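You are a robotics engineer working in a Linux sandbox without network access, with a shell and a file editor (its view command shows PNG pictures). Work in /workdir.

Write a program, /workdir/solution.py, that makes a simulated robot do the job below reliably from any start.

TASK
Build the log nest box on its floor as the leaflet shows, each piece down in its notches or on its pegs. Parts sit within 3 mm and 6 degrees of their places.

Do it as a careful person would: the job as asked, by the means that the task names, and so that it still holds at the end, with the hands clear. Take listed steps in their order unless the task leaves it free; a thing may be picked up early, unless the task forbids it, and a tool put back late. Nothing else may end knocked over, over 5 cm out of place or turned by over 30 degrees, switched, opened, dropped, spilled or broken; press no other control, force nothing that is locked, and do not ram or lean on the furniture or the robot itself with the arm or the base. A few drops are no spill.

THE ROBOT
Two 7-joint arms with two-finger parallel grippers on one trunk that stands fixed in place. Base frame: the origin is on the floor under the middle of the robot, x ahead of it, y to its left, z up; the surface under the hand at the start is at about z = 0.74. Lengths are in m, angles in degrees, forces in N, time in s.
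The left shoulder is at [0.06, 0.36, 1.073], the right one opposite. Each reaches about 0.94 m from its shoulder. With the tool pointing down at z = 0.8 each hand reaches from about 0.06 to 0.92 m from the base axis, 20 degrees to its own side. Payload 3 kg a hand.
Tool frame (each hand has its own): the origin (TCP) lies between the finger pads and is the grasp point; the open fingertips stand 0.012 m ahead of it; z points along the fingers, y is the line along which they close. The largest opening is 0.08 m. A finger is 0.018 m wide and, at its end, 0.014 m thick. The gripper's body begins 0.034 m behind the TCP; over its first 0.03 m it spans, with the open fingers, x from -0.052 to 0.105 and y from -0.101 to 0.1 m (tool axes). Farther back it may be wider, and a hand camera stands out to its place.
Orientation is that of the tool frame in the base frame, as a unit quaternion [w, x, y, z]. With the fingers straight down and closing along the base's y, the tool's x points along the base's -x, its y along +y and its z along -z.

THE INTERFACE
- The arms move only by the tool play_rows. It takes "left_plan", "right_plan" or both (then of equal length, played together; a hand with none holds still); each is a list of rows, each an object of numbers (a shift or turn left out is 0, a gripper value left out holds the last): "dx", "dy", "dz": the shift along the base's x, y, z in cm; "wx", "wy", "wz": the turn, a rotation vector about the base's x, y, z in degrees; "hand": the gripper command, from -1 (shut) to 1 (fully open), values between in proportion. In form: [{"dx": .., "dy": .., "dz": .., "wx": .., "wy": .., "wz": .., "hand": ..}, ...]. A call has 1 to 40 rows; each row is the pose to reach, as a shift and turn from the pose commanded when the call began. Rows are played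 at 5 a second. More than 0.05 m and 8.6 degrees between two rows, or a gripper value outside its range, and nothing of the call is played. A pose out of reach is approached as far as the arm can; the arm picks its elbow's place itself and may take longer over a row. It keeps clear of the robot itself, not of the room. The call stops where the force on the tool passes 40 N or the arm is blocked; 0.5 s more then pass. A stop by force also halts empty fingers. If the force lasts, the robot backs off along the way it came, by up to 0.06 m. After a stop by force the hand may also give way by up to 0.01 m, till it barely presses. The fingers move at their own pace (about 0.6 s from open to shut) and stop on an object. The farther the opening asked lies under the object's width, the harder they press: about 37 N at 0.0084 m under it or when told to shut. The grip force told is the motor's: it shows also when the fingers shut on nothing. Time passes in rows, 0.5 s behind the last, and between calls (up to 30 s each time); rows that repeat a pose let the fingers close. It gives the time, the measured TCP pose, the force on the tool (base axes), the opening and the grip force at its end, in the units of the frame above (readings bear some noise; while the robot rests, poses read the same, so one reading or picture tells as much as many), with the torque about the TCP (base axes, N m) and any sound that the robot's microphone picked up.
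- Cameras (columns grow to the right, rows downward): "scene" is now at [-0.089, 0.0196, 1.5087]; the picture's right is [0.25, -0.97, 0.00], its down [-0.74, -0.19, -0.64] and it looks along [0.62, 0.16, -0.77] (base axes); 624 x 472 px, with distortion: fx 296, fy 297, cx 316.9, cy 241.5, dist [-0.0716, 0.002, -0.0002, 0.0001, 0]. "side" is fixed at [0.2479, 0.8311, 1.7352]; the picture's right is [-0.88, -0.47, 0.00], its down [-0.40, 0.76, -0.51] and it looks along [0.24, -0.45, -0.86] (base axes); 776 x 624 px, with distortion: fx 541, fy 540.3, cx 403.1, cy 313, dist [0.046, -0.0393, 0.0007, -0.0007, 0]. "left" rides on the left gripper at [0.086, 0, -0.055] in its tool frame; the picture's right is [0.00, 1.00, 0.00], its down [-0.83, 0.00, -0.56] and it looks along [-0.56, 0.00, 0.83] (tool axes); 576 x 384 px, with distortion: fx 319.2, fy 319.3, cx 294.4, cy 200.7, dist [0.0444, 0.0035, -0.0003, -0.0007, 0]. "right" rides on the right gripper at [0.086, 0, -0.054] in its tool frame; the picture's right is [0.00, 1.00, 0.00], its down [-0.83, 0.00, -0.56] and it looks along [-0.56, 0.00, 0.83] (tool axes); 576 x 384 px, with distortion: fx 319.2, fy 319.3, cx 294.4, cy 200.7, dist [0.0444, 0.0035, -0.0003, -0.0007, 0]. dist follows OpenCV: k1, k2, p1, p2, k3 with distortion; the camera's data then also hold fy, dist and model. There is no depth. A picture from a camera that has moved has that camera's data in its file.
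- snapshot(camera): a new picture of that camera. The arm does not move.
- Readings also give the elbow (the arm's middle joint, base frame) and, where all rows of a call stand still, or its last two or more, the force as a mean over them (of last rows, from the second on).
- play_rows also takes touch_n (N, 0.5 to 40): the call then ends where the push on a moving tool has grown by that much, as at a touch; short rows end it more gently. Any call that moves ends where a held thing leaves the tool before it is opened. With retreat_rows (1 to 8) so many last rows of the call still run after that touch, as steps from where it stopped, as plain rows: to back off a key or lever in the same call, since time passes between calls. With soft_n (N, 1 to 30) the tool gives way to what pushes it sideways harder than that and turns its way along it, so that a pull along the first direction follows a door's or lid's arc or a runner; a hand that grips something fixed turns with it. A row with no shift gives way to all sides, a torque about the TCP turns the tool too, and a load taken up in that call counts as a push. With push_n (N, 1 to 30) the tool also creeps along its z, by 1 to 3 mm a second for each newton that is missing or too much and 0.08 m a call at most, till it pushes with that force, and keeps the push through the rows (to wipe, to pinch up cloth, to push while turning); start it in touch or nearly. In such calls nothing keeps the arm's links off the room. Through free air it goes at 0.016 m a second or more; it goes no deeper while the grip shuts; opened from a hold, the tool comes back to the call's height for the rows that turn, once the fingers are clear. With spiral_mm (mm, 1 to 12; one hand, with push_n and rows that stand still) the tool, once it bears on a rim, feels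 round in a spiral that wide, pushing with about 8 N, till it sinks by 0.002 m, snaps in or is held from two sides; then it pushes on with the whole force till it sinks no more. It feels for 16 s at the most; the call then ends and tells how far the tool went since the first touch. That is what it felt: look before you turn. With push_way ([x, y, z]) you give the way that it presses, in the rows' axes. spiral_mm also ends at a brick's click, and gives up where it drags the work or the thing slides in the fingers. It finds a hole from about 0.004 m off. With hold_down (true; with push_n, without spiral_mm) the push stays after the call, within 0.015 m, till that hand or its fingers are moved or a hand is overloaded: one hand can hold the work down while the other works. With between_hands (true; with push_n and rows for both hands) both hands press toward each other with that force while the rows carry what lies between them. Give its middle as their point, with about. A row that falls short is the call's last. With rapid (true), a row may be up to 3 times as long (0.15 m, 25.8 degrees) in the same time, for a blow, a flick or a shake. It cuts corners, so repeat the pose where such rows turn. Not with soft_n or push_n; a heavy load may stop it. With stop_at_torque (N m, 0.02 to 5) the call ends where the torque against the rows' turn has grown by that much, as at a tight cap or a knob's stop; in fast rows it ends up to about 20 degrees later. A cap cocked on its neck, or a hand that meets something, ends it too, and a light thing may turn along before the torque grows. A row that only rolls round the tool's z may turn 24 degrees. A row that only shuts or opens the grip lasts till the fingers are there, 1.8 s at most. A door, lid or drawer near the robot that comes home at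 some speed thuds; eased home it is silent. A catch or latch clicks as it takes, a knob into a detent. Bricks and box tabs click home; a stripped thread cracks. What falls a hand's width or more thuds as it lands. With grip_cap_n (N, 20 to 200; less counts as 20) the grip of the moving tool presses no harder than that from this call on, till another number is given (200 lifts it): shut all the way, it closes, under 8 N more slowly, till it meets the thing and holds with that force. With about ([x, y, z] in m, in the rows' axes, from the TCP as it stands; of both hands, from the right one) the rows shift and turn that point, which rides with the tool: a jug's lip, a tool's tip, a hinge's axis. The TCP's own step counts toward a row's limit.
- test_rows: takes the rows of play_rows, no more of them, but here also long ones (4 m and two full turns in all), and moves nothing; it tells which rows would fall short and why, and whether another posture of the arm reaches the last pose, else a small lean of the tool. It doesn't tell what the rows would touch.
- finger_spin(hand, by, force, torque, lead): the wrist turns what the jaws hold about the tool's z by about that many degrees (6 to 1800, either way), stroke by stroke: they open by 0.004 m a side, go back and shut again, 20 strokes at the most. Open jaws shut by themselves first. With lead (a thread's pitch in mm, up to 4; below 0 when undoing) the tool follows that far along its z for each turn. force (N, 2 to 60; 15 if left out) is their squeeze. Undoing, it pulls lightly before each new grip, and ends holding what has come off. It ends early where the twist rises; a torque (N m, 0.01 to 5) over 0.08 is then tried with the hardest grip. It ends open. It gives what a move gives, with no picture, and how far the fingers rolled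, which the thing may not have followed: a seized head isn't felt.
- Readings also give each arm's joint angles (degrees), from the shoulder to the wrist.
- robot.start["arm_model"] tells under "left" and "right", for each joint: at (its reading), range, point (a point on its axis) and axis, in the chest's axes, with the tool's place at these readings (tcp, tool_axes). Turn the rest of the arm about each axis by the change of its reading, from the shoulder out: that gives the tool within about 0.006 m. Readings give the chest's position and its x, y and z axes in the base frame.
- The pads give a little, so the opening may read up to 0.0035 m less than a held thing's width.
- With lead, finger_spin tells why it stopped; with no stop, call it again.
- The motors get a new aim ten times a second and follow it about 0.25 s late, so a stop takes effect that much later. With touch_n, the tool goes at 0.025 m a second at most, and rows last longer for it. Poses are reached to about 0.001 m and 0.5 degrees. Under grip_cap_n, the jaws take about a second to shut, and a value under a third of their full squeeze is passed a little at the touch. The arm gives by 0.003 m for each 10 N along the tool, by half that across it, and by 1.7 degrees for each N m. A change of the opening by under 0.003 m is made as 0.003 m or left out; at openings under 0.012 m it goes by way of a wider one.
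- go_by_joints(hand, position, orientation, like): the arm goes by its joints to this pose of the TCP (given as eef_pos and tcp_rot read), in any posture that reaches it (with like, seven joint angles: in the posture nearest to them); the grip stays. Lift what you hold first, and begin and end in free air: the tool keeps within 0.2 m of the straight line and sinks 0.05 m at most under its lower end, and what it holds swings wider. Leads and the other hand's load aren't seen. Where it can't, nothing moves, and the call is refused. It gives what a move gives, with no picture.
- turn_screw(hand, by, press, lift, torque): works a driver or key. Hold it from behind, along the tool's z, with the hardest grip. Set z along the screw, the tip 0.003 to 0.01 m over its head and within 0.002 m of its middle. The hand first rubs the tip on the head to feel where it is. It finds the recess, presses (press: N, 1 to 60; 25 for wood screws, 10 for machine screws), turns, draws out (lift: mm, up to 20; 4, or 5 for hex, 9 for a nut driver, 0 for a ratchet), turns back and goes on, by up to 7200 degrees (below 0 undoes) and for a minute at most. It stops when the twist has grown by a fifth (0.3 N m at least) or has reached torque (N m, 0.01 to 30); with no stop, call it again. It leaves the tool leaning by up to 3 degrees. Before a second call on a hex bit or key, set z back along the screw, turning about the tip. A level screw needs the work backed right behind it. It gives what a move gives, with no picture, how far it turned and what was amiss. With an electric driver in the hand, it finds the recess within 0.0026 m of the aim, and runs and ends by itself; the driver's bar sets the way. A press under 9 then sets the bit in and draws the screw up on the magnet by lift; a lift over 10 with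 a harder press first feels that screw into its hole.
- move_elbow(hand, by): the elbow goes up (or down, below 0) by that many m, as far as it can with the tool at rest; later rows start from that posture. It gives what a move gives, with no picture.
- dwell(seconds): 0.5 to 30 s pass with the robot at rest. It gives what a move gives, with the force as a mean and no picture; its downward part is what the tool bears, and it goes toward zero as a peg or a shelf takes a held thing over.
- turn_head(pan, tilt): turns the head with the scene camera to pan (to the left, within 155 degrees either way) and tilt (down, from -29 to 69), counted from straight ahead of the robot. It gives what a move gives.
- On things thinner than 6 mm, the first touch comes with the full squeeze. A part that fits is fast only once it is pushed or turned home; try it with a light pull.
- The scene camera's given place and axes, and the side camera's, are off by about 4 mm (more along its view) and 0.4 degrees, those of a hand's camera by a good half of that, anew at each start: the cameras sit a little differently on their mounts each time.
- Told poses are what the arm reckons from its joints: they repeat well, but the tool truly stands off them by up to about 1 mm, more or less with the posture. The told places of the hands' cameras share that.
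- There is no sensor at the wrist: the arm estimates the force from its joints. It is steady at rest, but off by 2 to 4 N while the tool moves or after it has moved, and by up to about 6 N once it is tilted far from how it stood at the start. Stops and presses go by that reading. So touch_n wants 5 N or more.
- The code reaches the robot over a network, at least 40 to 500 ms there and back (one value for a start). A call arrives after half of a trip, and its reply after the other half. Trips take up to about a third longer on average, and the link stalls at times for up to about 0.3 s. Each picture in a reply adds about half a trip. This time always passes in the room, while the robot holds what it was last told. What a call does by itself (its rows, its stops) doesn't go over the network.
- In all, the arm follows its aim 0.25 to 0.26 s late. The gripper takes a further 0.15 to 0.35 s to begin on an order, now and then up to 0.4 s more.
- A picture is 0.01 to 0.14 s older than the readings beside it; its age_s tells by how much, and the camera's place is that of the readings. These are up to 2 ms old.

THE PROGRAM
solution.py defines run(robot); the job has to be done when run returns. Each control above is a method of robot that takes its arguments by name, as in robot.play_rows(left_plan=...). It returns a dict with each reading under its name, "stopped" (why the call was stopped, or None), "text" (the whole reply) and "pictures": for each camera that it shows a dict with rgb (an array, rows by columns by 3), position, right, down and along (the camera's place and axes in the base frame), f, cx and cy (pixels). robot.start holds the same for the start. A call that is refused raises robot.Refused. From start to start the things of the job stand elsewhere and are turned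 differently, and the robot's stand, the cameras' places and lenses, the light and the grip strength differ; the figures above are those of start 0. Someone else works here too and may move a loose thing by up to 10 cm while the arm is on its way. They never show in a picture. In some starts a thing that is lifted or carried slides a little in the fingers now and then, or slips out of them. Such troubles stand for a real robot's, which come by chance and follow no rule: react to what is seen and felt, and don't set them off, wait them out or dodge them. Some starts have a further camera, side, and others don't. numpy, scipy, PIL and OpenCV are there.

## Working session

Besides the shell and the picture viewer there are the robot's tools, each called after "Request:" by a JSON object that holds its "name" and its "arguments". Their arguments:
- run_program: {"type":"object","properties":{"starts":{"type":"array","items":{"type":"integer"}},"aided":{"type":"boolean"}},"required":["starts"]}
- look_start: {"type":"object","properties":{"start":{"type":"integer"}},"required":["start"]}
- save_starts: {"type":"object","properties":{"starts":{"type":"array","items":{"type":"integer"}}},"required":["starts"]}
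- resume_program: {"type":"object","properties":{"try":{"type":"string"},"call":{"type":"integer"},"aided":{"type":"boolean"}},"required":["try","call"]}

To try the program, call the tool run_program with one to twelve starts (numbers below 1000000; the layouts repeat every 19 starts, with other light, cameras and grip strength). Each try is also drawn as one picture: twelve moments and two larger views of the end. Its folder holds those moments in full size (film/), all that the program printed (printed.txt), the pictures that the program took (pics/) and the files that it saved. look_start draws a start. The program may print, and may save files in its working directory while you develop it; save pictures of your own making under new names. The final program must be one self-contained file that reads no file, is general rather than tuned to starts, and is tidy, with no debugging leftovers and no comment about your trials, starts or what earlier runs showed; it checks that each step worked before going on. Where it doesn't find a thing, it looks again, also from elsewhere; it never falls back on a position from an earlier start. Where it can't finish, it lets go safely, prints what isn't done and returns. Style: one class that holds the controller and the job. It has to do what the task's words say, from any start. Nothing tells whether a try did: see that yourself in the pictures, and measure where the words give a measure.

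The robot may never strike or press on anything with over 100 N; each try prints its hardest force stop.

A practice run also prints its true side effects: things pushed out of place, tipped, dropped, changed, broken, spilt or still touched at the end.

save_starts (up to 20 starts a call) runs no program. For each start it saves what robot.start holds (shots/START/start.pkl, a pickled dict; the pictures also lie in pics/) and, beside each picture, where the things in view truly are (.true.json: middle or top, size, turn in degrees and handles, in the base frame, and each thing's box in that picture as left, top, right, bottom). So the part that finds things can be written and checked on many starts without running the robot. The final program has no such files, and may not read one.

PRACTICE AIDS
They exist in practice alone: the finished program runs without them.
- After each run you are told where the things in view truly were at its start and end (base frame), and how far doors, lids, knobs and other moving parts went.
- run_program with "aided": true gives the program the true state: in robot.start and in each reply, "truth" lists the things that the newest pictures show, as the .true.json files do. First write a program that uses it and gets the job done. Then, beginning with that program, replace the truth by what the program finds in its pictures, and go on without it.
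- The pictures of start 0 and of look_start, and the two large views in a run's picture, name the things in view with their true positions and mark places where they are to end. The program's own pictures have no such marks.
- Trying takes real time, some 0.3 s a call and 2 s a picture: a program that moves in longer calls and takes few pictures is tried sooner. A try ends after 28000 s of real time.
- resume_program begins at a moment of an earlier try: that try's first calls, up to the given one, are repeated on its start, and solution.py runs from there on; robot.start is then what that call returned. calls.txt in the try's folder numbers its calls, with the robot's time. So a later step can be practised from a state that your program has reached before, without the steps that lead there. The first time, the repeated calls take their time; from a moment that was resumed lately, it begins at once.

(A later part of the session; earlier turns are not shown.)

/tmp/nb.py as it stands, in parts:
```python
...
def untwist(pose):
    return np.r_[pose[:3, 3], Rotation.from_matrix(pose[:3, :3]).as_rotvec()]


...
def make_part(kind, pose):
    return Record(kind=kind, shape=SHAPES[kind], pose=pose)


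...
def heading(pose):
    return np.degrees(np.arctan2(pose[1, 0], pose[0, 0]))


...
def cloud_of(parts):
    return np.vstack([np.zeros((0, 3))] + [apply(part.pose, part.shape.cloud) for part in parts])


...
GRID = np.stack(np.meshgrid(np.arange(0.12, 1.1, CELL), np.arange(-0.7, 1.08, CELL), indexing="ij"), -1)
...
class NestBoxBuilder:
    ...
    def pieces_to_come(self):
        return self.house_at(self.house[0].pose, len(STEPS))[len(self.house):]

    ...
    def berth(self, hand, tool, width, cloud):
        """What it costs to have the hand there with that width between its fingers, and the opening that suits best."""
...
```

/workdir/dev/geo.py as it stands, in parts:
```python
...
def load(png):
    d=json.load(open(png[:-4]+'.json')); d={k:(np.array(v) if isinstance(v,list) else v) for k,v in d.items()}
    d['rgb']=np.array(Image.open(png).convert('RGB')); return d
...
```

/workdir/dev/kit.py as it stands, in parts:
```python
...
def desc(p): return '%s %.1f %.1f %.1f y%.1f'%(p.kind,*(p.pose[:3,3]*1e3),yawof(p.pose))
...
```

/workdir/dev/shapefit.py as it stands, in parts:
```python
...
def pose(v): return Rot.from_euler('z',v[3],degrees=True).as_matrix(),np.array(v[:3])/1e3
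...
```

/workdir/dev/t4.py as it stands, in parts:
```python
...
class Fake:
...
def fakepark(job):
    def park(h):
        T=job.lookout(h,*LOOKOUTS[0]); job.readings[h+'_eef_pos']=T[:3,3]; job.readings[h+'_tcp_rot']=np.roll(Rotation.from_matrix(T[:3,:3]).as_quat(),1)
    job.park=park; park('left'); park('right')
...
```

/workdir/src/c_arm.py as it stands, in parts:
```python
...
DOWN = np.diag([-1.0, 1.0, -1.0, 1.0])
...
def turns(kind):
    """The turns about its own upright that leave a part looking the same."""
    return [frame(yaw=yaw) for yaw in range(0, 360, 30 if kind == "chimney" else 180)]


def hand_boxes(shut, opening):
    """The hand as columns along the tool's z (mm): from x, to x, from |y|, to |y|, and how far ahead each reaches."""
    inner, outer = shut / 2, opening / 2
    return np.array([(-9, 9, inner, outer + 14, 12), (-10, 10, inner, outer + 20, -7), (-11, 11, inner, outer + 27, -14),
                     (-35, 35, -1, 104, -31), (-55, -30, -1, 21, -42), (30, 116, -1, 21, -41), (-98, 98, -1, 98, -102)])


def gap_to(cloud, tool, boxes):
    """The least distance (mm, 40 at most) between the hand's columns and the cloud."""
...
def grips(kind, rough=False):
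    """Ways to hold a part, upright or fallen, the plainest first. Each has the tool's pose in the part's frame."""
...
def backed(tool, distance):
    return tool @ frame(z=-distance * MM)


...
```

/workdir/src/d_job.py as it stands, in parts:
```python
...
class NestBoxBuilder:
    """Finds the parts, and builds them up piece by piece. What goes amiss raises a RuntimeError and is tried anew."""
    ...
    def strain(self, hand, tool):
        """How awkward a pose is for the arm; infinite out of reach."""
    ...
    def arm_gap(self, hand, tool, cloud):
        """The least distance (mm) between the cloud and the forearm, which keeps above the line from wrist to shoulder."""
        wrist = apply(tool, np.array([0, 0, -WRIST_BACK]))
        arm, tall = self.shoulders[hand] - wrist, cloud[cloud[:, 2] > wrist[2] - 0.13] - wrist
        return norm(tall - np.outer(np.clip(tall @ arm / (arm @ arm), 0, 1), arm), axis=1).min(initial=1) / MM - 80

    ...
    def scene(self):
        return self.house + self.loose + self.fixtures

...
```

Request:
{"name": "run_program", "arguments": {"starts": [26,30,32,33], "aided": true}}

```text
start 26: the program ran to its end; ended at 887 s after 419 calls; force stops 0; side effects: none; picture: runs/014_start26/film.png
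truly, at the start (base frame, m): nest box floor middle [0.404, 0.238, 0.755], turned 91.0 degrees; long notched log middle [0.262, 0.513, 0.751], turned -91.0 degrees; long notched log middle [0.321, 0.486, 0.751], turned -91.0 degrees; short notched log middle [0.263, 0.102, 0.751], turned 102.0 degrees; short notched log middle [0.318, 0.022, 0.751], turned -91.0 degrees; long notched log middle [0.368, 0.477, 0.751], turned -92.0 degrees; long notched log middle [0.436, 0.498, 0.751], turned -91.0 degrees; short notched log middle [0.395, -0.268, 0.751], turned 3.0 degrees; short notched log middle [0.41, 0.023, 0.751], turned -63.0 degrees; long notched log middle [0.483, 0.507, 0.751], turned -86.0 degrees; long notched log middle [0.532, 0.424, 0.751], turned -91.0 degrees; short notched log middle [0.485, 0.035, 0.751], turned -90.0 degrees; short notched log middle [0.535, 0.035, 0.751], turned -90.0 degrees; long notched log middle [0.591, 0.466, 0.751], turned -78.0 degrees; long notched log middle [0.683, 0.452, 0.751], turned 84.0 degrees; holed gable middle [0.66, -0.174, 0.771], turned -91.0 degrees
truly, at the end (base frame, m): nest box floor middle [0.404, 0.237, 0.755], turned 91.0 degrees; long notched log middle [0.453, 0.237, 0.838], turned -89.0 degrees; long notched log middle [0.357, 0.236, 0.815], turned 91.0 degrees; short notched log middle [0.404, 0.302, 0.827], turned 1.0 degrees; short notched log middle [0.406, 0.17, 0.827], turned -179.0 degrees; long notched log middle [0.453, 0.237, 0.815], turned -89.0 degrees; long notched log middle [0.453, 0.238, 0.793], turned 91.0 degrees; short notched log middle [0.404, 0.303, 0.804], turned 1.0 degrees; short notched log middle [0.406, 0.171, 0.782], turned 1.0 degrees; long notched log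 middle [0.357, 0.236, 0.793], turned 91.0 degrees; long notched log middle [0.452, 0.238, 0.771], turned 91.0 degrees; short notched log middle [0.403, 0.303, 0.782], turned 1.0 degrees; short notched log middle [0.406, 0.171, 0.804], turned 1.0 degrees; long notched log middle [0.356, 0.236, 0.771], turned -89.0 degrees; long notched log middle [0.357, 0.235, 0.838], turned 91.0 degrees; holed gable middle [0.404, 0.302, 0.869], turned -89.0 degrees
[116] Step 6: the left fingers did not close on their part.
[327] Step 17: the ridge left the fingers.
[419] The nest box is built.
built 20 real 2249

start 30: the program ran to its end; ended at 849 s after 335 calls; force stops 0; side effects: none; picture: runs/014_start30/film.png
truly, at the start (base frame, m): nest box floor middle [0.423, 0.147, 0.755], turned 92.0 degrees; long notched log middle [0.321, 0.393, 0.751], turned -92.0 degrees; long notched log middle [0.379, 0.401, 0.751], turned -84.0 degrees; short notched log middle [0.343, -0.06, 0.751], turned -90.0 degrees; short notched log middle [0.397, -0.077, 0.751], turned -90.0 degrees; long notched log middle [0.436, 0.423, 0.751], turned -84.0 degrees; long notched log middle [0.488, 0.396, 0.751], turned -93.0 degrees; short notched log middle [0.464, -0.074, 0.751], turned -89.0 degrees; short notched log middle [0.297, -0.032, 0.751], turned -92.0 degrees; long notched log middle [0.541, 0.4, 0.751], turned -92.0 degrees; long notched log middle [0.593, 0.414, 0.751], turned -89.0 degrees; short notched log middle [0.79, -0.111, 0.751], turned 84.0 degrees; short notched log middle [0.452, -0.369, 0.751], turned 55.0 degrees; long notched log middle [0.647, 0.402, 0.751], turned -99.0 degrees; long notched log middle [0.753, 0.491, 0.751],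 turned 89.0 degrees; holed gable middle [0.528, -0.137, 0.771], turned -180.0 degrees
truly, at the end (base frame, m): nest box floor middle [0.423, 0.147, 0.755], turned 92.0 degrees; long notched log middle [0.472, 0.147, 0.838], turned -88.0 degrees; long notched log middle [0.376, 0.144, 0.815], turned 92.0 degrees; short notched log middle [0.426, 0.08, 0.804], turned -178.0 degrees; short notched log middle [0.426, 0.08, 0.782], turned 2.0 degrees; long notched log middle [0.471, 0.148, 0.771], turned -88.0 degrees; long notched log middle [0.375, 0.145, 0.771], turned 92.0 degrees; short notched log middle [0.421, 0.212, 0.782], turned 2.0 degrees; short notched log middle [0.422, 0.212, 0.804], turned 2.0 degrees; long notched log middle [0.376, 0.144, 0.793], turned 92.0 degrees; long notched log middle [0.472, 0.147, 0.815], turned 92.0 degrees; short notched log middle [0.426, 0.08, 0.827], turned 2.0 degrees; short notched log middle [0.422, 0.212, 0.827], turned 2.0 degrees; long notched log middle [0.472, 0.147, 0.793], turned -88.0 degrees; long notched log middle [0.377, 0.145, 0.838], turned 92.0 degrees; holed gable middle [0.423, 0.212, 0.869], turned -89.0 degrees
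[335] The nest box is built.
built 20 real 2128

start 32: the program ran to its end; ended at 1198 s after 671 calls; force stops 1, the hardest at 40 N; side effects: none; picture: runs/014_start32/film.png
truly, at the start (base frame, m): nest box floor middle [0.622, 0.187, 0.755], turned -90.0 degrees; long notched log middle [0.442, 0.451, 0.751], turned -89.0 degrees; long notched log middle [0.498, 0.443, 0.751], turned -96.0 degrees; short notched log middle [0.441, 0.01, 0.751], turned -89.0 degrees; short notched log middle [0.487, 0.021, 0.751], turned -91.0 degrees; long notched log middle [0.547, 0.403, 0.751], turned 89.0 degrees; long notched log middle [0.585, 0.435, 0.751], turned -90.0 degrees; short notched log middle [0.535, -0.015, 0.751], turned -90.0 degrees; short notched log middle [0.456, 0.235, 0.751], turned -118.0 degrees; long notched log middle [0.639, 0.476, 0.751], turned -84.0 degrees; long notched log middle [0.694, 0.42, 0.751], turned -91.0 degrees; short notched log middle [0.608, -0.051, 0.751], turned -111.0 degrees; short notched log middle [0.678, -0.072, 0.751], turned -86.0 degrees; long notched log middle [0.742, 0.443, 0.751], turned -93.0 degrees; long notched log middle [0.838, 0.421, 0.751], turned -98.0 degrees; holed gable middle [0.732, -0.229, 0.771], turned -125.0 degrees
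truly, at the end (base frame, m): nest box floor middle [0.622, 0.187, 0.755], turned -90.0 degrees; long notched log middle [0.67, 0.187, 0.771], turned -90.0 degrees; long notched log middle [0.671, 0.187, 0.793], turned 90.0 degrees; short notched log middle [0.623, 0.252, 0.827], turned 0.0 degrees; short notched log middle [0.623, 0.12, 0.827], turned 0.0 degrees; long notched log middle [0.575, 0.187, 0.838], turned 90.0 degrees; long notched log middle [0.671, 0.186, 0.838], turned -90.0 degrees; short notched log middle [0.622, 0.252, 0.804], turned 0.0 degrees; short notched log middle [0.623, 0.121, 0.782], turned -180.0 degrees; long notched log middle [0.574, 0.187, 0.771], turned 90.0 degrees; long notched log middle [0.575, 0.186, 0.793], turned -90.0 degrees; short notched log middle [0.622, 0.253, 0.782], turned 0.0 degrees; short notched log middle [0.624, 0.12, 0.804], turned 0.0 degrees; long notched log middle [0.671, 0.186, 0.815], turned 90.0 degrees; long notched log middle [0.575, 0.186, 0.815], turned -90.0 degrees; holed gable middle [0.623, 0.253, 0.869], turned -90.0 degrees
[358] Step 18: the roof does not lie as expected.
[387] Step 18: the floor was not found.
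[417] Step 18: the floor was not found.
[447] Step 18: the floor was not found.
[477] Step 18: the floor was not found.
[508] Step 18: the floor was not found.
[538] Step 18: the floor was not found.
[569] Step 18: the floor was not found.
[599] Step 18: the floor was not found.
[671] Not built in: roof, roof, chimney.
built 17 real 3156

start 33: the program ran to its end; ended at 691 s after 332 calls; force stops 0; side effects: none; picture: runs/014_start33/film.png
truly, at the start (base frame, m): nest box floor middle [0.352, 0.156, 0.755], turned 77.0 degrees; long notched log middle [0.277, 0.41, 0.751], turned -97.0 degrees; long notched log middle [0.335, 0.387, 0.751], turned -85.0 degrees; short notched log middle [0.281, -0.104, 0.751], turned 79.0 degrees; short notched log middle [0.335, -0.065, 0.751], turned -90.0 degrees; long notched log middle [0.385, 0.385, 0.751], turned -90.0 degrees; long notched log middle [0.435, 0.385, 0.751], turned -90.0 degrees; short notched log middle [0.382, -0.061, 0.751], turned -88.0 degrees; short notched log middle [0.446, -0.092, 0.751], turned -89.0 degrees; long notched log middle [0.479, 0.394, 0.751], turned -91.0 degrees; long notched log middle [0.533, 0.375, 0.751], turned -87.0 degrees; short notched log middle [0.485, -0.065, 0.751], turned -90.0 degrees; short notched log middle [0.531, -0.074, 0.751], turned -93.0 degrees; long notched log middle [0.578, 0.42, 0.751], turned -92.0 degrees; long notched log middle [0.763, 0.439, 0.751], turned -37.0 degrees; holed gable middle [0.573, -0.227, 0.771], turned -100.0 degrees
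truly, at the end (base frame, m): nest box floor middle [0.352, 0.156, 0.755], turned 77.0 degrees; long notched log middle [0.399, 0.146, 0.771], turned -103.0 degrees; long notched log middle [0.305, 0.167, 0.771], turned -103.0 degrees; short notched log middle [0.338, 0.092, 0.782], turned 168.0 degrees; short notched log middle [0.367, 0.221, 0.782], turned -12.0 degrees; long notched log middle [0.4, 0.146, 0.793], turned -102.0 degrees; long notched log middle [0.4, 0.147, 0.838], turned -102.0 degrees; short notched log middle [0.339, 0.092, 0.804], turned 168.0 degrees; short notched log middle [0.366, 0.222, 0.827], turned -12.0 degrees; long notched log middle [0.305, 0.167, 0.815], turned -102.0 degrees; long notched log middle [0.399, 0.147, 0.815], turned 78.0 degrees; short notched log middle [0.338, 0.093, 0.827], turned -12.0 degrees; short notched log middle [0.367, 0.221, 0.804], turned 168.0 degrees; long notched log middle [0.306, 0.167, 0.793], turned -102.0 degrees; long notched log middle [0.306, 0.167, 0.838], turned -102.0 degrees; holed gable middle [0.367, 0.222, 0.869], turned -102.0 degrees
[332] The nest box is built.
built 20 real 1897
```

```bash
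cd /workdir; grep -v "fit floor" runs/014_start32/log.txt | sed -n '/== step 17/,$p' | cut -c1-260 | head -80
```

```text
[291 575s] == step 17 build_in right ridge [ 0.75  -0.042] -> [0.624 0.186] cost 8.2 open 38 grip [-30.    0.    4.5   0.    0.    0. ] 0s
[293 580s]    fit ridge [-0.5 -0.5  0.4 -0.  -0.   0. ] like 0.92 agr 0.92 amt 308 rolled 0.67
[298 591s]    search ridge [-0.3 -0.1 -0.2  0.2  0.4  0.5] agr 0.83
[300 593s]    search ridge [-0.2 -0.2 -0.3 -0.   0.5  0.4] agr 0.83
[301 597s]    lower short 0.97 dF [ 0.2 -1.   2.8] w 0.0214 err [-0.   0.   0.9 -0.2  0.  -0.2]
[304 600s]    fit ridge [-0.2 -0.3  2.5 -0.1  0.6 -0.2] like 0.91 agr 0.91 amt 309 rolled 0.73
[306 610s] UNWIND right [-20.4, -21.1, -19.8, 135.8, -5.9, 80.1, 5.6]
[307 610s] == step 18 fetch left roof [0.794 0.2  ] -> [0.72  0.428] cost 3.4 open 30 grip [ 0.   0.  19.5  0.   0.   0. ] 1s
[309 615s]    fit roof [ 0.6  0.1 -0.  -0.  -0.  -0. ] like 0.89 agr 0.93 amt 260 
[314 627s]    search roof [-1.2 -0.6 -0.2 -0.3 -0.   0.3] agr 0.94
[316 632s]    lower short 0.52 dF [-0.6  0.2  2.8] w 0.0136 err [-0.1  0.2  0.5  0.1 -0.3  0.1]
[319 636s]    fit roof [ 0.4 -0.3  0.1 -0.  -0.  -0. ] like 0.90 agr 0.94 amt 258 
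[320 636s] == step 18 fetch left roof [0.685 0.697] -> [0.672 0.596] cost 2.1 open 30 grip [ 0.   0.  19.5  0.   0.   0. ] 1s
[322 640s]    fit roof [ 0.4  0.   0.2  0.  -0.  -0. ] like 0.90 agr 0.94 amt 259 
[327 652s]    search roof [ 0.4 -0.6 -0.2  0.1  0.1  0. ] agr 0.91
[329 657s]    lower short 0.38 dF [ 1.4 -0.6  3.3] w 0.0136 err [ 0.  -0.6  0.4  0.1  0.1 -0.5]
[332 661s]    fit roof [ 0.5 -1.   0.1 -0.  -0.  -0.4] like 0.91 agr 0.95 amt 259 
[333 661s] == step 18 fetch left roof [0.72  0.428] -> [0.672 0.428] cost 1.8 open 30 grip [ 0.   0.  19.5  0.   0.   0. ] 1s
[335 664s]    fit roof [ 0.2  0.1  0.3 -0.  -0.   0. ] like 0.88 agr 0.92 amt 257 
[340 674s]    search roof [-0.6 -0.5  0.1  0.5 -0.1  0.3] agr 0.97
[342 679s]    lower short 0.67 dF [-1.8  0.1  5.3] w 0.0136 err [ 0.6  0.4  0.7 -0.2 -0.1 -0.1]
[345 683s]    fit roof [ 0.9  0.1  0.2 -0.  -0.  -0.2] like 0.92 agr 0.95 amt 259 
[346 683s] == step 18 fetch left roof [0.673 0.595] -> [0.624 0.596] cost 1.7 open 30 grip [ 0.   0.  19.5  0.   0.   0. ] 1s
[348 686s]    fit roof [-0.1 -0.1  0.2 -0.  -0.  -0. ] like 0.89 agr 0.92 amt 258 
[350 691s] STOP left stopped in row 1 (left hand): the force on the tool passed its limit at 40 N (the readings are from after the stop); the commanded pose is now the measured one [0.6724, 0.595, 0.7602] [-1.1, 0.5, 0.9] 0.0136 {}
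[353 695s]    search roof [ 2.6  0.4  5.7 -0.4  0.1 -0.3] agr 0.41
[355 700s] STOP left stopped in row 16 (left hand): the force on the tool changed by as much as was asked; the commanded pose now lies on the row's line, as far along as the tool got [0.6212, 0.5959, 0.7593] [0.1, 0.3, 1.2] 0.0155 {}
[355 700s]    lower short 5.48 dF [ 0.7 -0.5  1.3] w 0.0155 err [-0.1  0.4  5.5 -0.  -0.2  0.1]
[358 704s]    fit roof [-5.1 -4.1  0.2  0.  -0.   0.8] like 0.39 agr 0.52 amt 258 
[358 704s] PRINT Step 18: the roof does not lie as expected.
[387 740s] survey from 358 house 17 {} [] 12s
[387 740s] PRINT Step 18: the floor was not found.
[417 787s] survey from 387 house 17 {} [] 11s
[417 787s] PRINT Step 18: the floor was not found.
[447 835s] survey from 417 house 17 {} [] 11s
[447 835s] PRINT Step 18: the floor was not found.
[477 882s] survey from 447 house 17 {} [] 10s
[477 882s] PRINT Step 18: the floor was not found.
[479 895s] UNWIND right [-20.2, -21.1, -19.9, 135.8, -6.0, 80.3, 6.0]
[508 928s] survey from 477 house 17 {} [] 10s
[508 928s] PRINT Step 18: the floor was not found.
[538 973s] survey from 508 house 17 {} [] 10s
[538 973s] PRINT Step 18: the floor was not found.
[555 1005s] UNWIND left [-20.1, -20.9, -20.1, 135.6, -5.8, 80.2, 5.8]
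[569 1020s] survey from 538 house 17 {} [] 12s
[569 1020s] PRINT Step 18: the floor was not found.
[599 1068s] survey from 569 house 17 {} [] 10s
[599 1068s] PRINT Step 18: the floor was not found.
[601 1082s] UNWIND right [-20.6, -20.9, -19.5, 135.7, -5.9, 80.3, 6.0]
[630 1116s] survey from 599 house 17 {'roof': 2, 'chimney': 1} [0.75 0.82 0.89] 11s
[632 1130s] == step 18 fetch left roof [0.672 0.593] -> [0.624 0.596] cost 1.7 open 30 grip [ 0.   0.  19.5  0.   0.   0. ] 1s
[634 1133s]    fit roof [ 0.5  0.  -0.3 -0.   0.  -0.1] like 0.90 agr 0.94 amt 257 
[639 1143s]    search roof [-1.1 -0.9  0.  -0.1 -0.1  0.2] agr 0.98
[641 1148s]    lower short 0.75 dF [0.9 1.  2.3] w 0.0136 err [ 0.   0.1  0.8 -0.2 -0.1  0. ]
[644 1152s]    fit roof [ 0.5 -0.3  0.3 -0.  -0.  -0.2] like 0.89 agr 0.93 amt 259 
[645 1152s] == step 18 fetch left roof [0.673 0.428] -> [0.648 0.428] cost 1.7 open 30 grip [ 0.   0.  19.5  0.   0.   0. ] 1s
[647 1155s]    fit roof [ 0.   0.1  0.3 -0.  -0.   0. ] like 0.90 agr 0.94 amt 257 
[652 1164s]    search roof [-1.1 -0.8  0.2 -0.9 -0.2  0.2] agr 0.95
[654 1169s]    lower short 0.68 dF [0.4 0.6 1.9] w 0.0136 err [ 0.2 -0.7  0.7 -0.1 -0.2 -0.3]
[657 1173s]    fit roof [ 0.5 -1.3  0.4 -0.  -0.  -0.4] like 0.87 agr 0.92 amt 257 
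[658 1173s] == step 18 fetch left roof [0.624 0.596] -> [0.576 0.596] cost 1.7 open 30 grip [ 0.   0.  19.5  0.   0.   0. ] 1s
[660 1176s]    fit roof [-0.1  0.1 -0.  -0.  -0.  -0. ] like 0.89 agr 0.94 amt 257 
[665 1186s]    search roof [-0.5 -0.8 -0.2  0.  -0.1  0.2] agr 0.98
[667 1192s]    lower short 0.55 dF [0.9 0.4 3.8] w 0.0136 err [ 0.2  0.6  0.5 -0.2 -0.2  0.2]
[670 1195s]    fit roof [ 0.2  0.5  0.2 -0.  -0.   0.1] like 0.91 agr 0.94 amt 258 
[671 1198s] PRINT Not built in: roof, roof, chimney.
```

View /workdir/runs/014_start32/film.png

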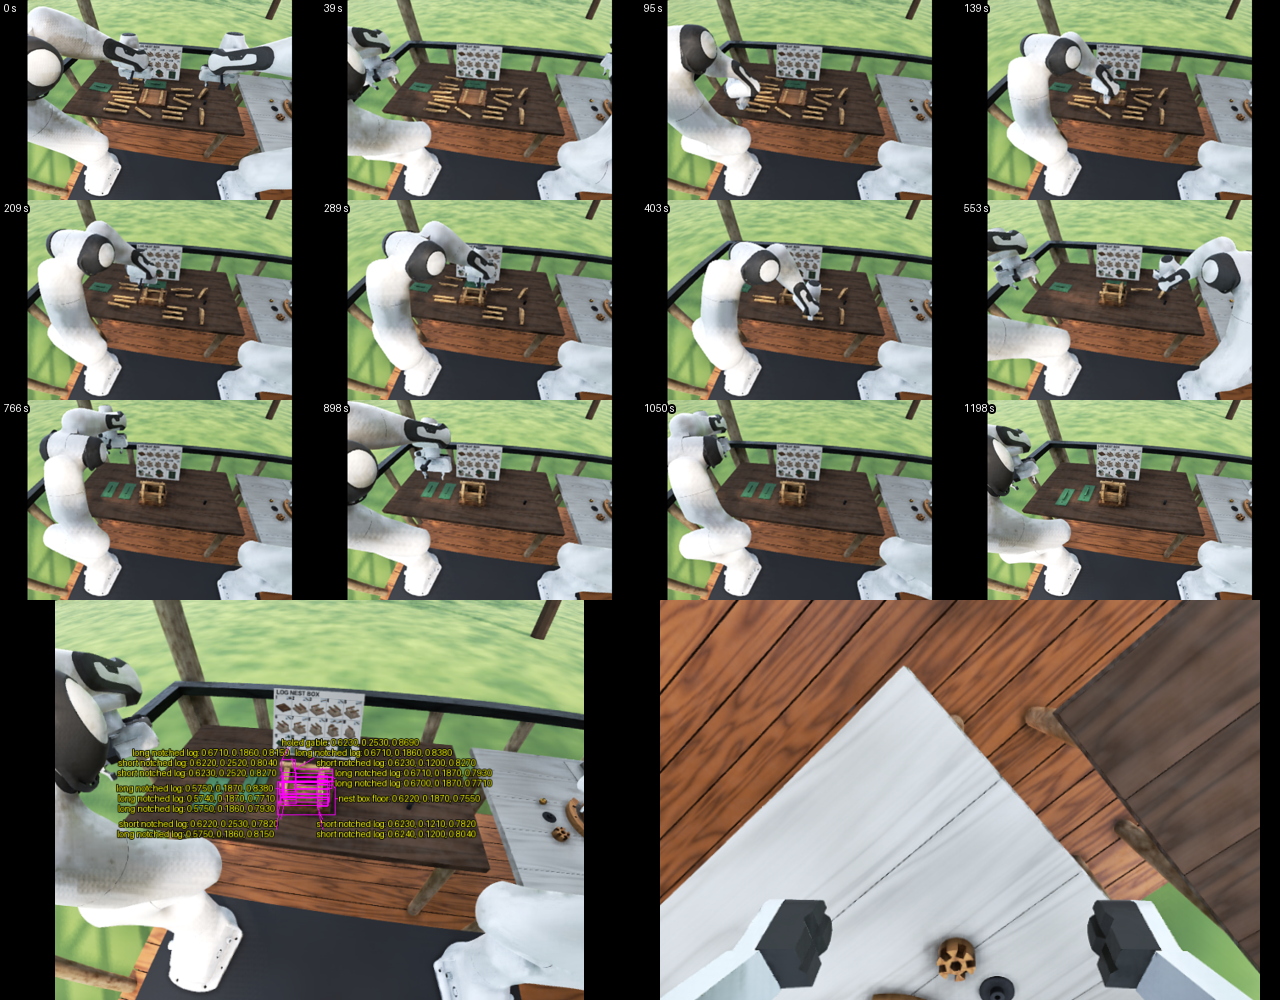

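```bash
cd /workdir && cat > /tmp/d.py <<'E'
import sys; sys.path.insert(0,'dev')
from kit import *
F,S,TR,TO=pickle.load(open('runs/014_start32/fits.pkl','rb'))
for n in range(344,360):
    if n in TO: print(n,TO[n])
E
python3 /tmp/d.py; sed -n 345,360p runs/014_start32/calls.txt | cut -c1-250; cat dev/ov.py; python3 dev/ov.py runs/014_start32 348 353 358
```

```text
344 ('left', [0.6728, 0.4298, 0.8493], [0.0, 0.003, 1.0, -0.005], 0.0295, [-0.6, 1.0, -0.7], [13.6, 31.4, -20.9, 112.0, 18.0, 39.7, -18.8])
347 ('left', [0.6724, 0.5952, 0.8492], [-0.002, 0.004, 1.0, -0.002], 0.0295, [-1.1, 0.3, -1.2], [-0.4, 37.7, -22.8, 101.9, 19.9, 44.6, -33.7])
349 ('left', [0.6725, 0.5948, 0.7599], [0.003, 0.003, 1.0, 0.002], 0.0295, [-0.3, 0.7, 0.0], [-2.4, 47.7, -19.7, 99.7, 24.3, 36.5, -36.1])
350 ('left', [0.6724, 0.595, 0.7602], [0.003, 0.003, 1.0, 0.003], 0.0136, [-1.1, 0.5, 0.9], [-2.3, 47.7, -19.7, 99.7, 24.2, 36.5, -36.1])
351 ('left', [0.6722, 0.5942, 0.8503], [0.003, 0.003, 1.0, 0.003], 0.0155, [0.6, 1.0, -1.2], [0.3, 37.3, -23.2, 102.7, 19.8, 43.6, -33.4])
352 ('left', [0.6237, 0.596, 0.829], [-0.002, 0.001, 1.0, 0.0], 0.0155, [0.7, 0.4, 0.4], [-0.2, 33.7, -22.9, 112.8, 20.6, 37.6, -36.2])
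354 ('left', [0.6215, 0.5957, 0.7987], [0.003, -0.003, 1.0, 0.003], 0.0155, [-0.6, 0.8, -0.1], [-1.4, 36.9, -21.1, 112.9, 22.4, 33.7, -37.1])
355 ('left', [0.6212, 0.5959, 0.7593], [0.003, -0.003, 1.0, 0.003], 0.0155, [0.1, 0.3, 1.2], [-3.5, 41.7, -18.6, 111.3, 24.2, 30.3, -38.4])
356 ('left', [0.6213, 0.5958, 0.7593], [0.003, -0.003, 1.0, 0.003], 0.0295, [0.3, -0.1, 1.1], [-3.4, 41.7, -18.6, 111.3, 24.2, 30.3, -38.3])
357 ('left', [0.6209, 0.595, 0.8489], [0.003, -0.003, 1.0, 0.003], 0.0295, [0.3, 1.5, -1.6], [0.0, 30.6, -23.2, 114.3, 18.5, 38.2, -34.6])
359 ('left', [0.342, 0.6143, 1.0798], [-0.131, -0.355, 0.924, -0.051], 0.0799, [0.1, 2.2, -1.2], [-1.6, -24.8, -36.5, 135.4, -12.0, 81.5, 12.1])
345 682.8 s snapshot
346 684.0 s test_rows
347 685.8 s play_rows
348 685.8 s snapshot
349 690.3 s play_rows
350 691.4 s play_rows
351 693.6 s play_rows
352 694.9 s play_rows
353 694.9 s snapshot
354 696.3 s play_rows
355 700.1 s play_rows
356 701.5 s play_rows
357 703.7 s play_rows
358 703.7 s snapshot
359 706.6 s play_rows
360 706.6 s snapshot
# overlays of logged fits: ov.py rundir n n n ...
from kit import *
d=sys.argv[1]; F,S,*_=pickle.load(open(d+"/fits.pkl","rb")); ims=[]; PM=picmap(d); ns=[int(a) for a in sys.argv[2:]]
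for n in ns:
    f=[f for f in F if f[0]==n]
    if not f: ims.append(cv2.resize(load(PM[n])['rgb'],(1152,768))); continue
    n,h,pose,w,scene,before=f[-1]; v=loadview(PM[n],w*1e-3); v.pose=pose
    im=overlay(v,[make_part(*p) for p in scene],2); cv2.putText(im,str(n),(10,30),0,1,(255,255,255),2); ims.append(im)
tile(ims,min(len(ns),2 if len(ns)<5 else 3),'v/a.png',0.75 if len(ns)<5 else .55)
```

View /workdir/v/a.png

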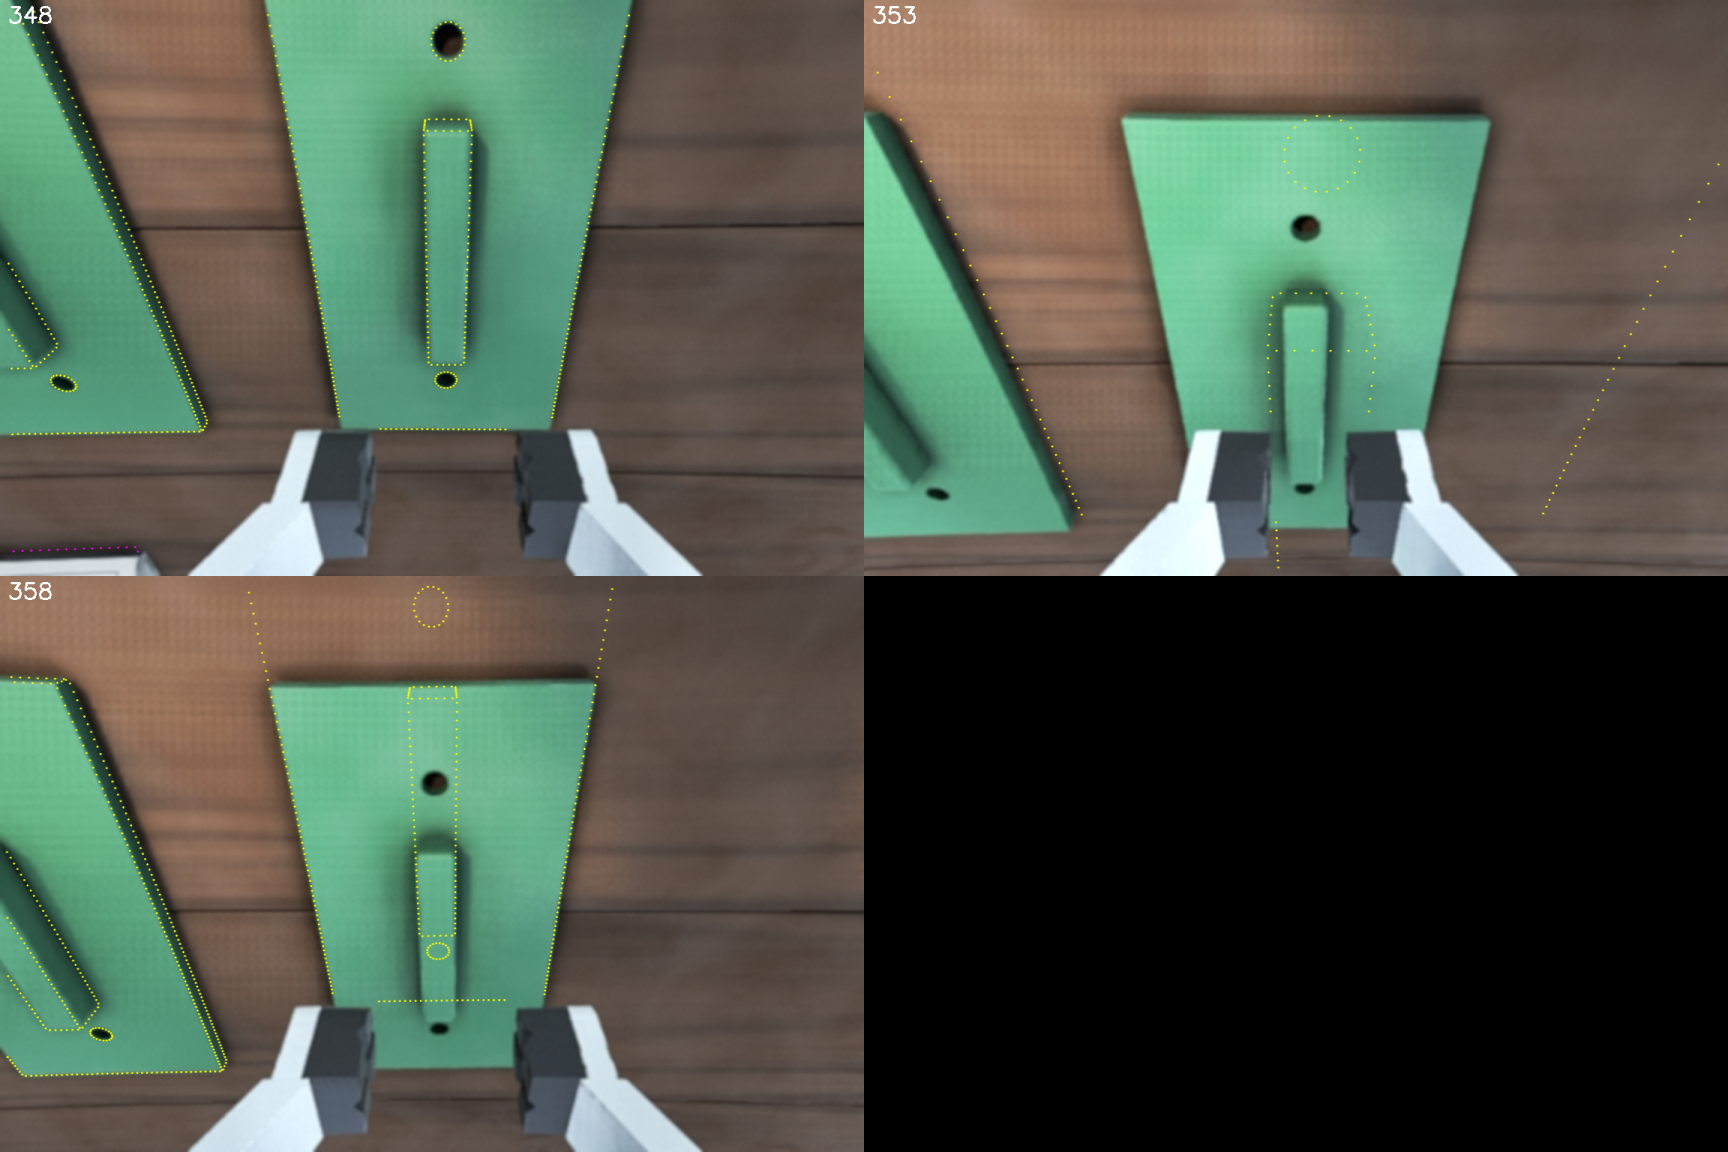

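```bash
cd /workdir && cat >> dev/t4.py <<'E'
def restored(d,n,layout=0):
    F,S,TR,TO=pickle.load(open(d+'/fits.pkl','rb')); st=[s for k,s in S if k<=n][-1]
    job=NestBoxBuilder(Fake(layout)); job.mounts=st['mounts']
    job.house,job.loose,job.fixtures=([make_part(*p) for p in st[k]] for k in('house','loose','fixtures'))
    job.ground=np.unpackbits(st['ground'])[:GRID[...,0].size].reshape(GRID.shape[:2]).astype(np.float32); fakepark(job)
    return job
E
cat > /tmp/d.py <<'E'
import sys; sys.path.insert(0,'dev')
from t4 import *
job=restored('runs/014_start32',333,13)
print([desc(p) for p in job.scene() if p.kind in('floor','roof','leaflet','chimney')])
for piece in job.pieces_to_come()[:2]:
  print(desc(piece))
  cloud=cloud_of(job.house+job.fixtures)
  for g in grips('roof'):
    for t in turns('roof'):
        T=piece.pose@t@g.pose; st=[job.strain(g.hand,p) for p in (T,backed(T,90))]
        if max(st)<np.inf: print(g.hand,(untwist(g.pose@DOWN)*[1e3,1e3,1e3,57,57,57]).round(),heading(t).round(),np.round(st,1),'armgap %.0f'%job.arm_gap(g.hand,T,cloud),'gap %.1f'%gap_to(cloud,T,hand_boxes(14,20)),job.berth(g.hand,T,14,cloud))
E
python3 /tmp/d.py | head -80
```

```text
['floor 623.5 185.3 740.0 y89.9', 'chimney 619.6 -234.3 740.0 y0.4', 'roof 720.4 427.7 740.1 y-0.0', 'roof 672.5 595.0 740.1 y-0.4', 'leaflet 881.0 198.0 740.0 y0.3']
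roof 676.2 185.2 867.8 y89.9
roof 570.8 185.4 867.8 y89.9
left [ 0.  0. 20.  0.  0.  0.] 180.0 [0.4 0.3] armgap 146 gap 22.4 (np.float64(1.1831869975215041), 30)
right [ 0.  0. 20.  0.  0.  0.] 0.0 [0.3 0.3] armgap 146 gap 22.4 (np.float64(1.1349836172365455), 30)
left [-15.   0.  20.   0.   0.   0.] 180.0 [0.4 0.4] armgap 146 gap 22.4 (np.float64(1.1951730014543693), 30)
right [-15.   0.  20.   0.   0.   0.] 0.0 [0.3 0.3] armgap 147 gap 22.4 (np.float64(1.1205239174350035), 30)
left [15.  0. 20.  0.  0.  0.] 180.0 [0.4 0.3] armgap 147 gap 22.4 (np.float64(1.1718530362856165), 30)
right [15.  0. 20.  0.  0.  0.] 0.0 [0.3 0.3] armgap 146 gap 22.4 (np.float64(1.1535348318577126), 30)
left [-28.   0.  20.   0.   0.   0.] 180.0 [0.4 0.4] armgap 147 gap 18.0 (np.float64(1.225495707664517), 30)
right [-28.   0.  20.   0.   0.   0.] 0.0 [0.3 0.3] armgap 148 gap 18.0 (np.float64(1.1299965915581762), 30)
left [ 0.  0. 21.  0. 12.  0.] 0.0 [0.7 0.7] armgap 147 gap 19.1 (np.float64(1.5380956013450073), 30)
left [ 0.  0. 21.  0. 12.  0.] 180.0 [0.3 0.3] armgap 148 gap 19.7 (np.float64(1.1516547832081996), 30)
right [ 0.  0. 21.  0. 12.  0.] 0.0 [0.4 0.3] armgap 147 gap 19.1 (np.float64(1.1844613613929227), 30)
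left [ -0.   0.  21.   0. -12.   0.] 180.0 [0.4 0.4] armgap 147 gap 19.1 (np.float64(1.2180861541681391), 30)
right [ -0.   0.  21.   0. -12.   0.] 0.0 [0.3 0.3] armgap 148 gap 19.7 (np.float64(1.122050758261844), 30)
left [-15.   0.  21.   0.  12.   0.] 0.0 [0.8 0.7] armgap 145 gap 19.1 (np.float64(1.5585912814481668), 30)
left [-15.   0.  21.   0.  12.   0.] 180.0 [0.4 0.3] armgap 145 gap 19.6 (np.float64(1.1625523573895808), 30)
right [-15.   0.  21.   0.  12.   0.] 0.0 [0.4 0.3] armgap 145 gap 19.1 (np.float64(1.1565839555221058), 30)
left [-15.   0.  21.   0. -12.   0.] 180.0 [0.4 0.4] armgap 150 gap 19.7 (np.float64(1.2304372272900337), 30)
right [-15.   0.  21.   0. -12.   0.] 0.0 [0.3 0.3] armgap 151 gap 19.2 (np.float64(1.1138569709932962), 30)
left [15.  0. 21.  0. 12.  0.] 0.0 [0.7 0.7] armgap 150 gap 19.7 (np.float64(1.5173600189235468), 30)
left [15.  0. 21.  0. 12.  0.] 180.0 [0.3 0.3] armgap 151 gap 19.2 (np.float64(1.141702745687906), 30)
right [15.  0. 21.  0. 12.  0.] 0.0 [0.4 0.4] armgap 150 gap 19.7 (np.float64(1.2214627152174384), 30)
left [ 15.   0.  21.   0. -12.   0.] 180.0 [0.4 0.4] armgap 145 gap 19.1 (np.float64(1.206107075423129), 30)
right [ 15.   0.  21.   0. -12.   0.] 0.0 [0.3 0.3] armgap 145 gap 19.6 (np.float64(1.1329507701291246), 30)
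left [-28.   0.  21.   0.  12.   0.] 180.0 [0.4 0.3] armgap 144 gap 14.3 (np.float64(1.2742489661633012), 30)
right [-28.   0.  21.   0.  12.   0.] 0.0 [0.3 0.3] armgap 144 gap 14.3 (np.float64(1.2383320440171177), 30)
left [-28.   0.  21.   0. -12.   0.] 180.0 [0.4 0.4] armgap 154 gap 19.3 (np.float64(1.2421966436766145), 30)
right [-28.   0.  21.   0. -12.   0.] 0.0 [0.3 0.3] armgap 155 gap 19.8 (np.float64(1.107859008396645), 30)
left [ 1.  0. 22.  0. 22.  0.] 0.0 [0.7 0.7] armgap 138 gap 17.7 (np.float64(1.519229600715239), 30)
left [ 1.  0. 22.  0. 22.  0.] 180.0 [0.3 0.3] armgap 138 gap 17.9 (np.float64(1.1492855199769516), 30)
right [ 1.  0. 22.  0. 22.  0.] 0.0 [0.5 0.5] armgap 138 gap 17.7 (np.float64(1.3408660723221346), 30)
left [ -1.   0.  22.   0. -22.   0.] 180.0 [0.4 0.4] armgap 138 gap 17.7 (np.float64(1.280009910193915), 30)
right [ -1.   0.  22.   0. -22.   0.] 0.0 [0.3 0.3] armgap 138 gap 17.9 (np.float64(1.1486023849379996), 30)
left [-14.   0.  22.   0.  22.   0.] 0.0 [0.7 0.7] armgap 138 gap 17.9 (np.float64(1.5346352880210592), 30)
left [-14.   0.  22.   0.  22.   0.] 180.0 [0.3 0.3] armgap 138 gap 18.8 (np.float64(1.1440811877282528), 30)
right [-14.   0.  22.   0.  22.   0.] 0.0 [0.4 0.4] armgap 138 gap 17.9 (np.float64(1.2613916790782285), 30)
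left [-16.   0.  22.   0. -22.   0.] 180.0 [0.5 0.5] armgap 138 gap 18.2 (np.float64(1.2874707414752387), 30)
right [-16.   0.  22.   0. -22.   0.] 0.0 [0.3 0.3] armgap 138 gap 17.5 (np.float64(1.1509218817923677), 30)
left [16.  0. 22.  0. 22.  0.] 0.0 [0.7 0.6] armgap 138 gap 18.2 (np.float64(1.4907381647869489), 30)
left [16.  0. 22.  0. 22.  0.] 180.0 [0.3 0.3] armgap 138 gap 17.5 (np.float64(1.1483838233123391), 30)
right [16.  0. 22.  0. 22.  0.] 0.0 [0.6 0.6] armgap 138 gap 18.2 (np.float64(1.4483595709589423), 30)
left [ 14.   0.  22.   0. -22.   0.] 180.0 [0.4 0.4] armgap 138 gap 17.9 (np.float64(1.2601917484529945), 30)
right [ 14.   0.  22.   0. -22.   0.] 0.0 [0.3 0.3] armgap 138 gap 18.8 (np.float64(1.141360785680234), 30)
left [-27.   0.  22.   0.  22.   0.] 0.0 [0.7 0.7] armgap 138 gap 18.2 (np.float64(1.5462642709249939), 30)
left [-27.   0.  22.   0.  22.   0.] 180.0 [0.3 0.3] armgap 138 gap 17.7 (np.float64(1.1728371877184802), 30)
right [-27.   0.  22.   0.  22.   0.] 0.0 [0.4 0.4] armgap 138 gap 18.2 (np.float64(1.2160138750198761), 30)
left [-29.   0.  22.   0. -22.   0.] 180.0 [0.5 0.5] armgap 139 gap 17.2 (np.float64(1.3191171682117493), 30)
right [-29.   0.  22.   0. -22.   0.] 0.0 [0.3 0.3] armgap 139 gap 18.2 (np.float64(1.134315905692363), 30)
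left [ 2.  0. 22.  0. 32.  0.] 0.0 [0.6 0.6] armgap 124 gap 16.0 (np.float64(1.509869634588766), 30)
left [ 2.  0. 22.  0. 32.  0.] 180.0 [0.3 0.3] armgap 124 gap 15.7 (np.float64(1.1740605683063423), 30)
right [ 2.  0. 22.  0. 32.  0.] 0.0 [0.9 2.1] armgap 124 gap 16.0 (np.float64(2.926240255769371), 30)
left [-13.   0.  22.   0.  32.   0.] 0.0 [0.7 0.6] armgap 123 gap 15.4 (np.float64(1.541442046714753), 30)
left [-13.   0.  22.   0.  32.   0.] 180.0 [0.3 0.3] armgap 123 gap 15.4 (np.float64(1.1892450862602773), 30)
right [-13.   0.  22.   0.  32.   0.] 0.0 [0.7 1.1] armgap 123 gap 15.4 (np.float64(1.973000736546627), 30)
left [17.  0. 22.  0. 32.  0.] 0.0 [0.6 0.6] armgap 126 gap 14.5 (np.float64(1.5272450637156954), 30)
left [17.  0. 22.  0. 32.  0.] 180.0 [0.3 0.2] armgap 126 gap 13.5 (np.float64(1.2225031334582515), 30)
left [-26.   0.  22.   0.  32.   0.] 0.0 [0.7 0.6] armgap 123 gap 17.1 (np.float64(1.5217590975954842), 30)
left [-26.   0.  22.   0.  32.   0.] 180.0 [0.3 0.3] armgap 123 gap 16.3 (np.float64(1.1767601025077918), 30)
right [-26.   0.  22.   0.  32.   0.] 0.0 [0.6 0.8] armgap 123 gap 17.1 (np.float64(1.6307193525788821), 30)
```

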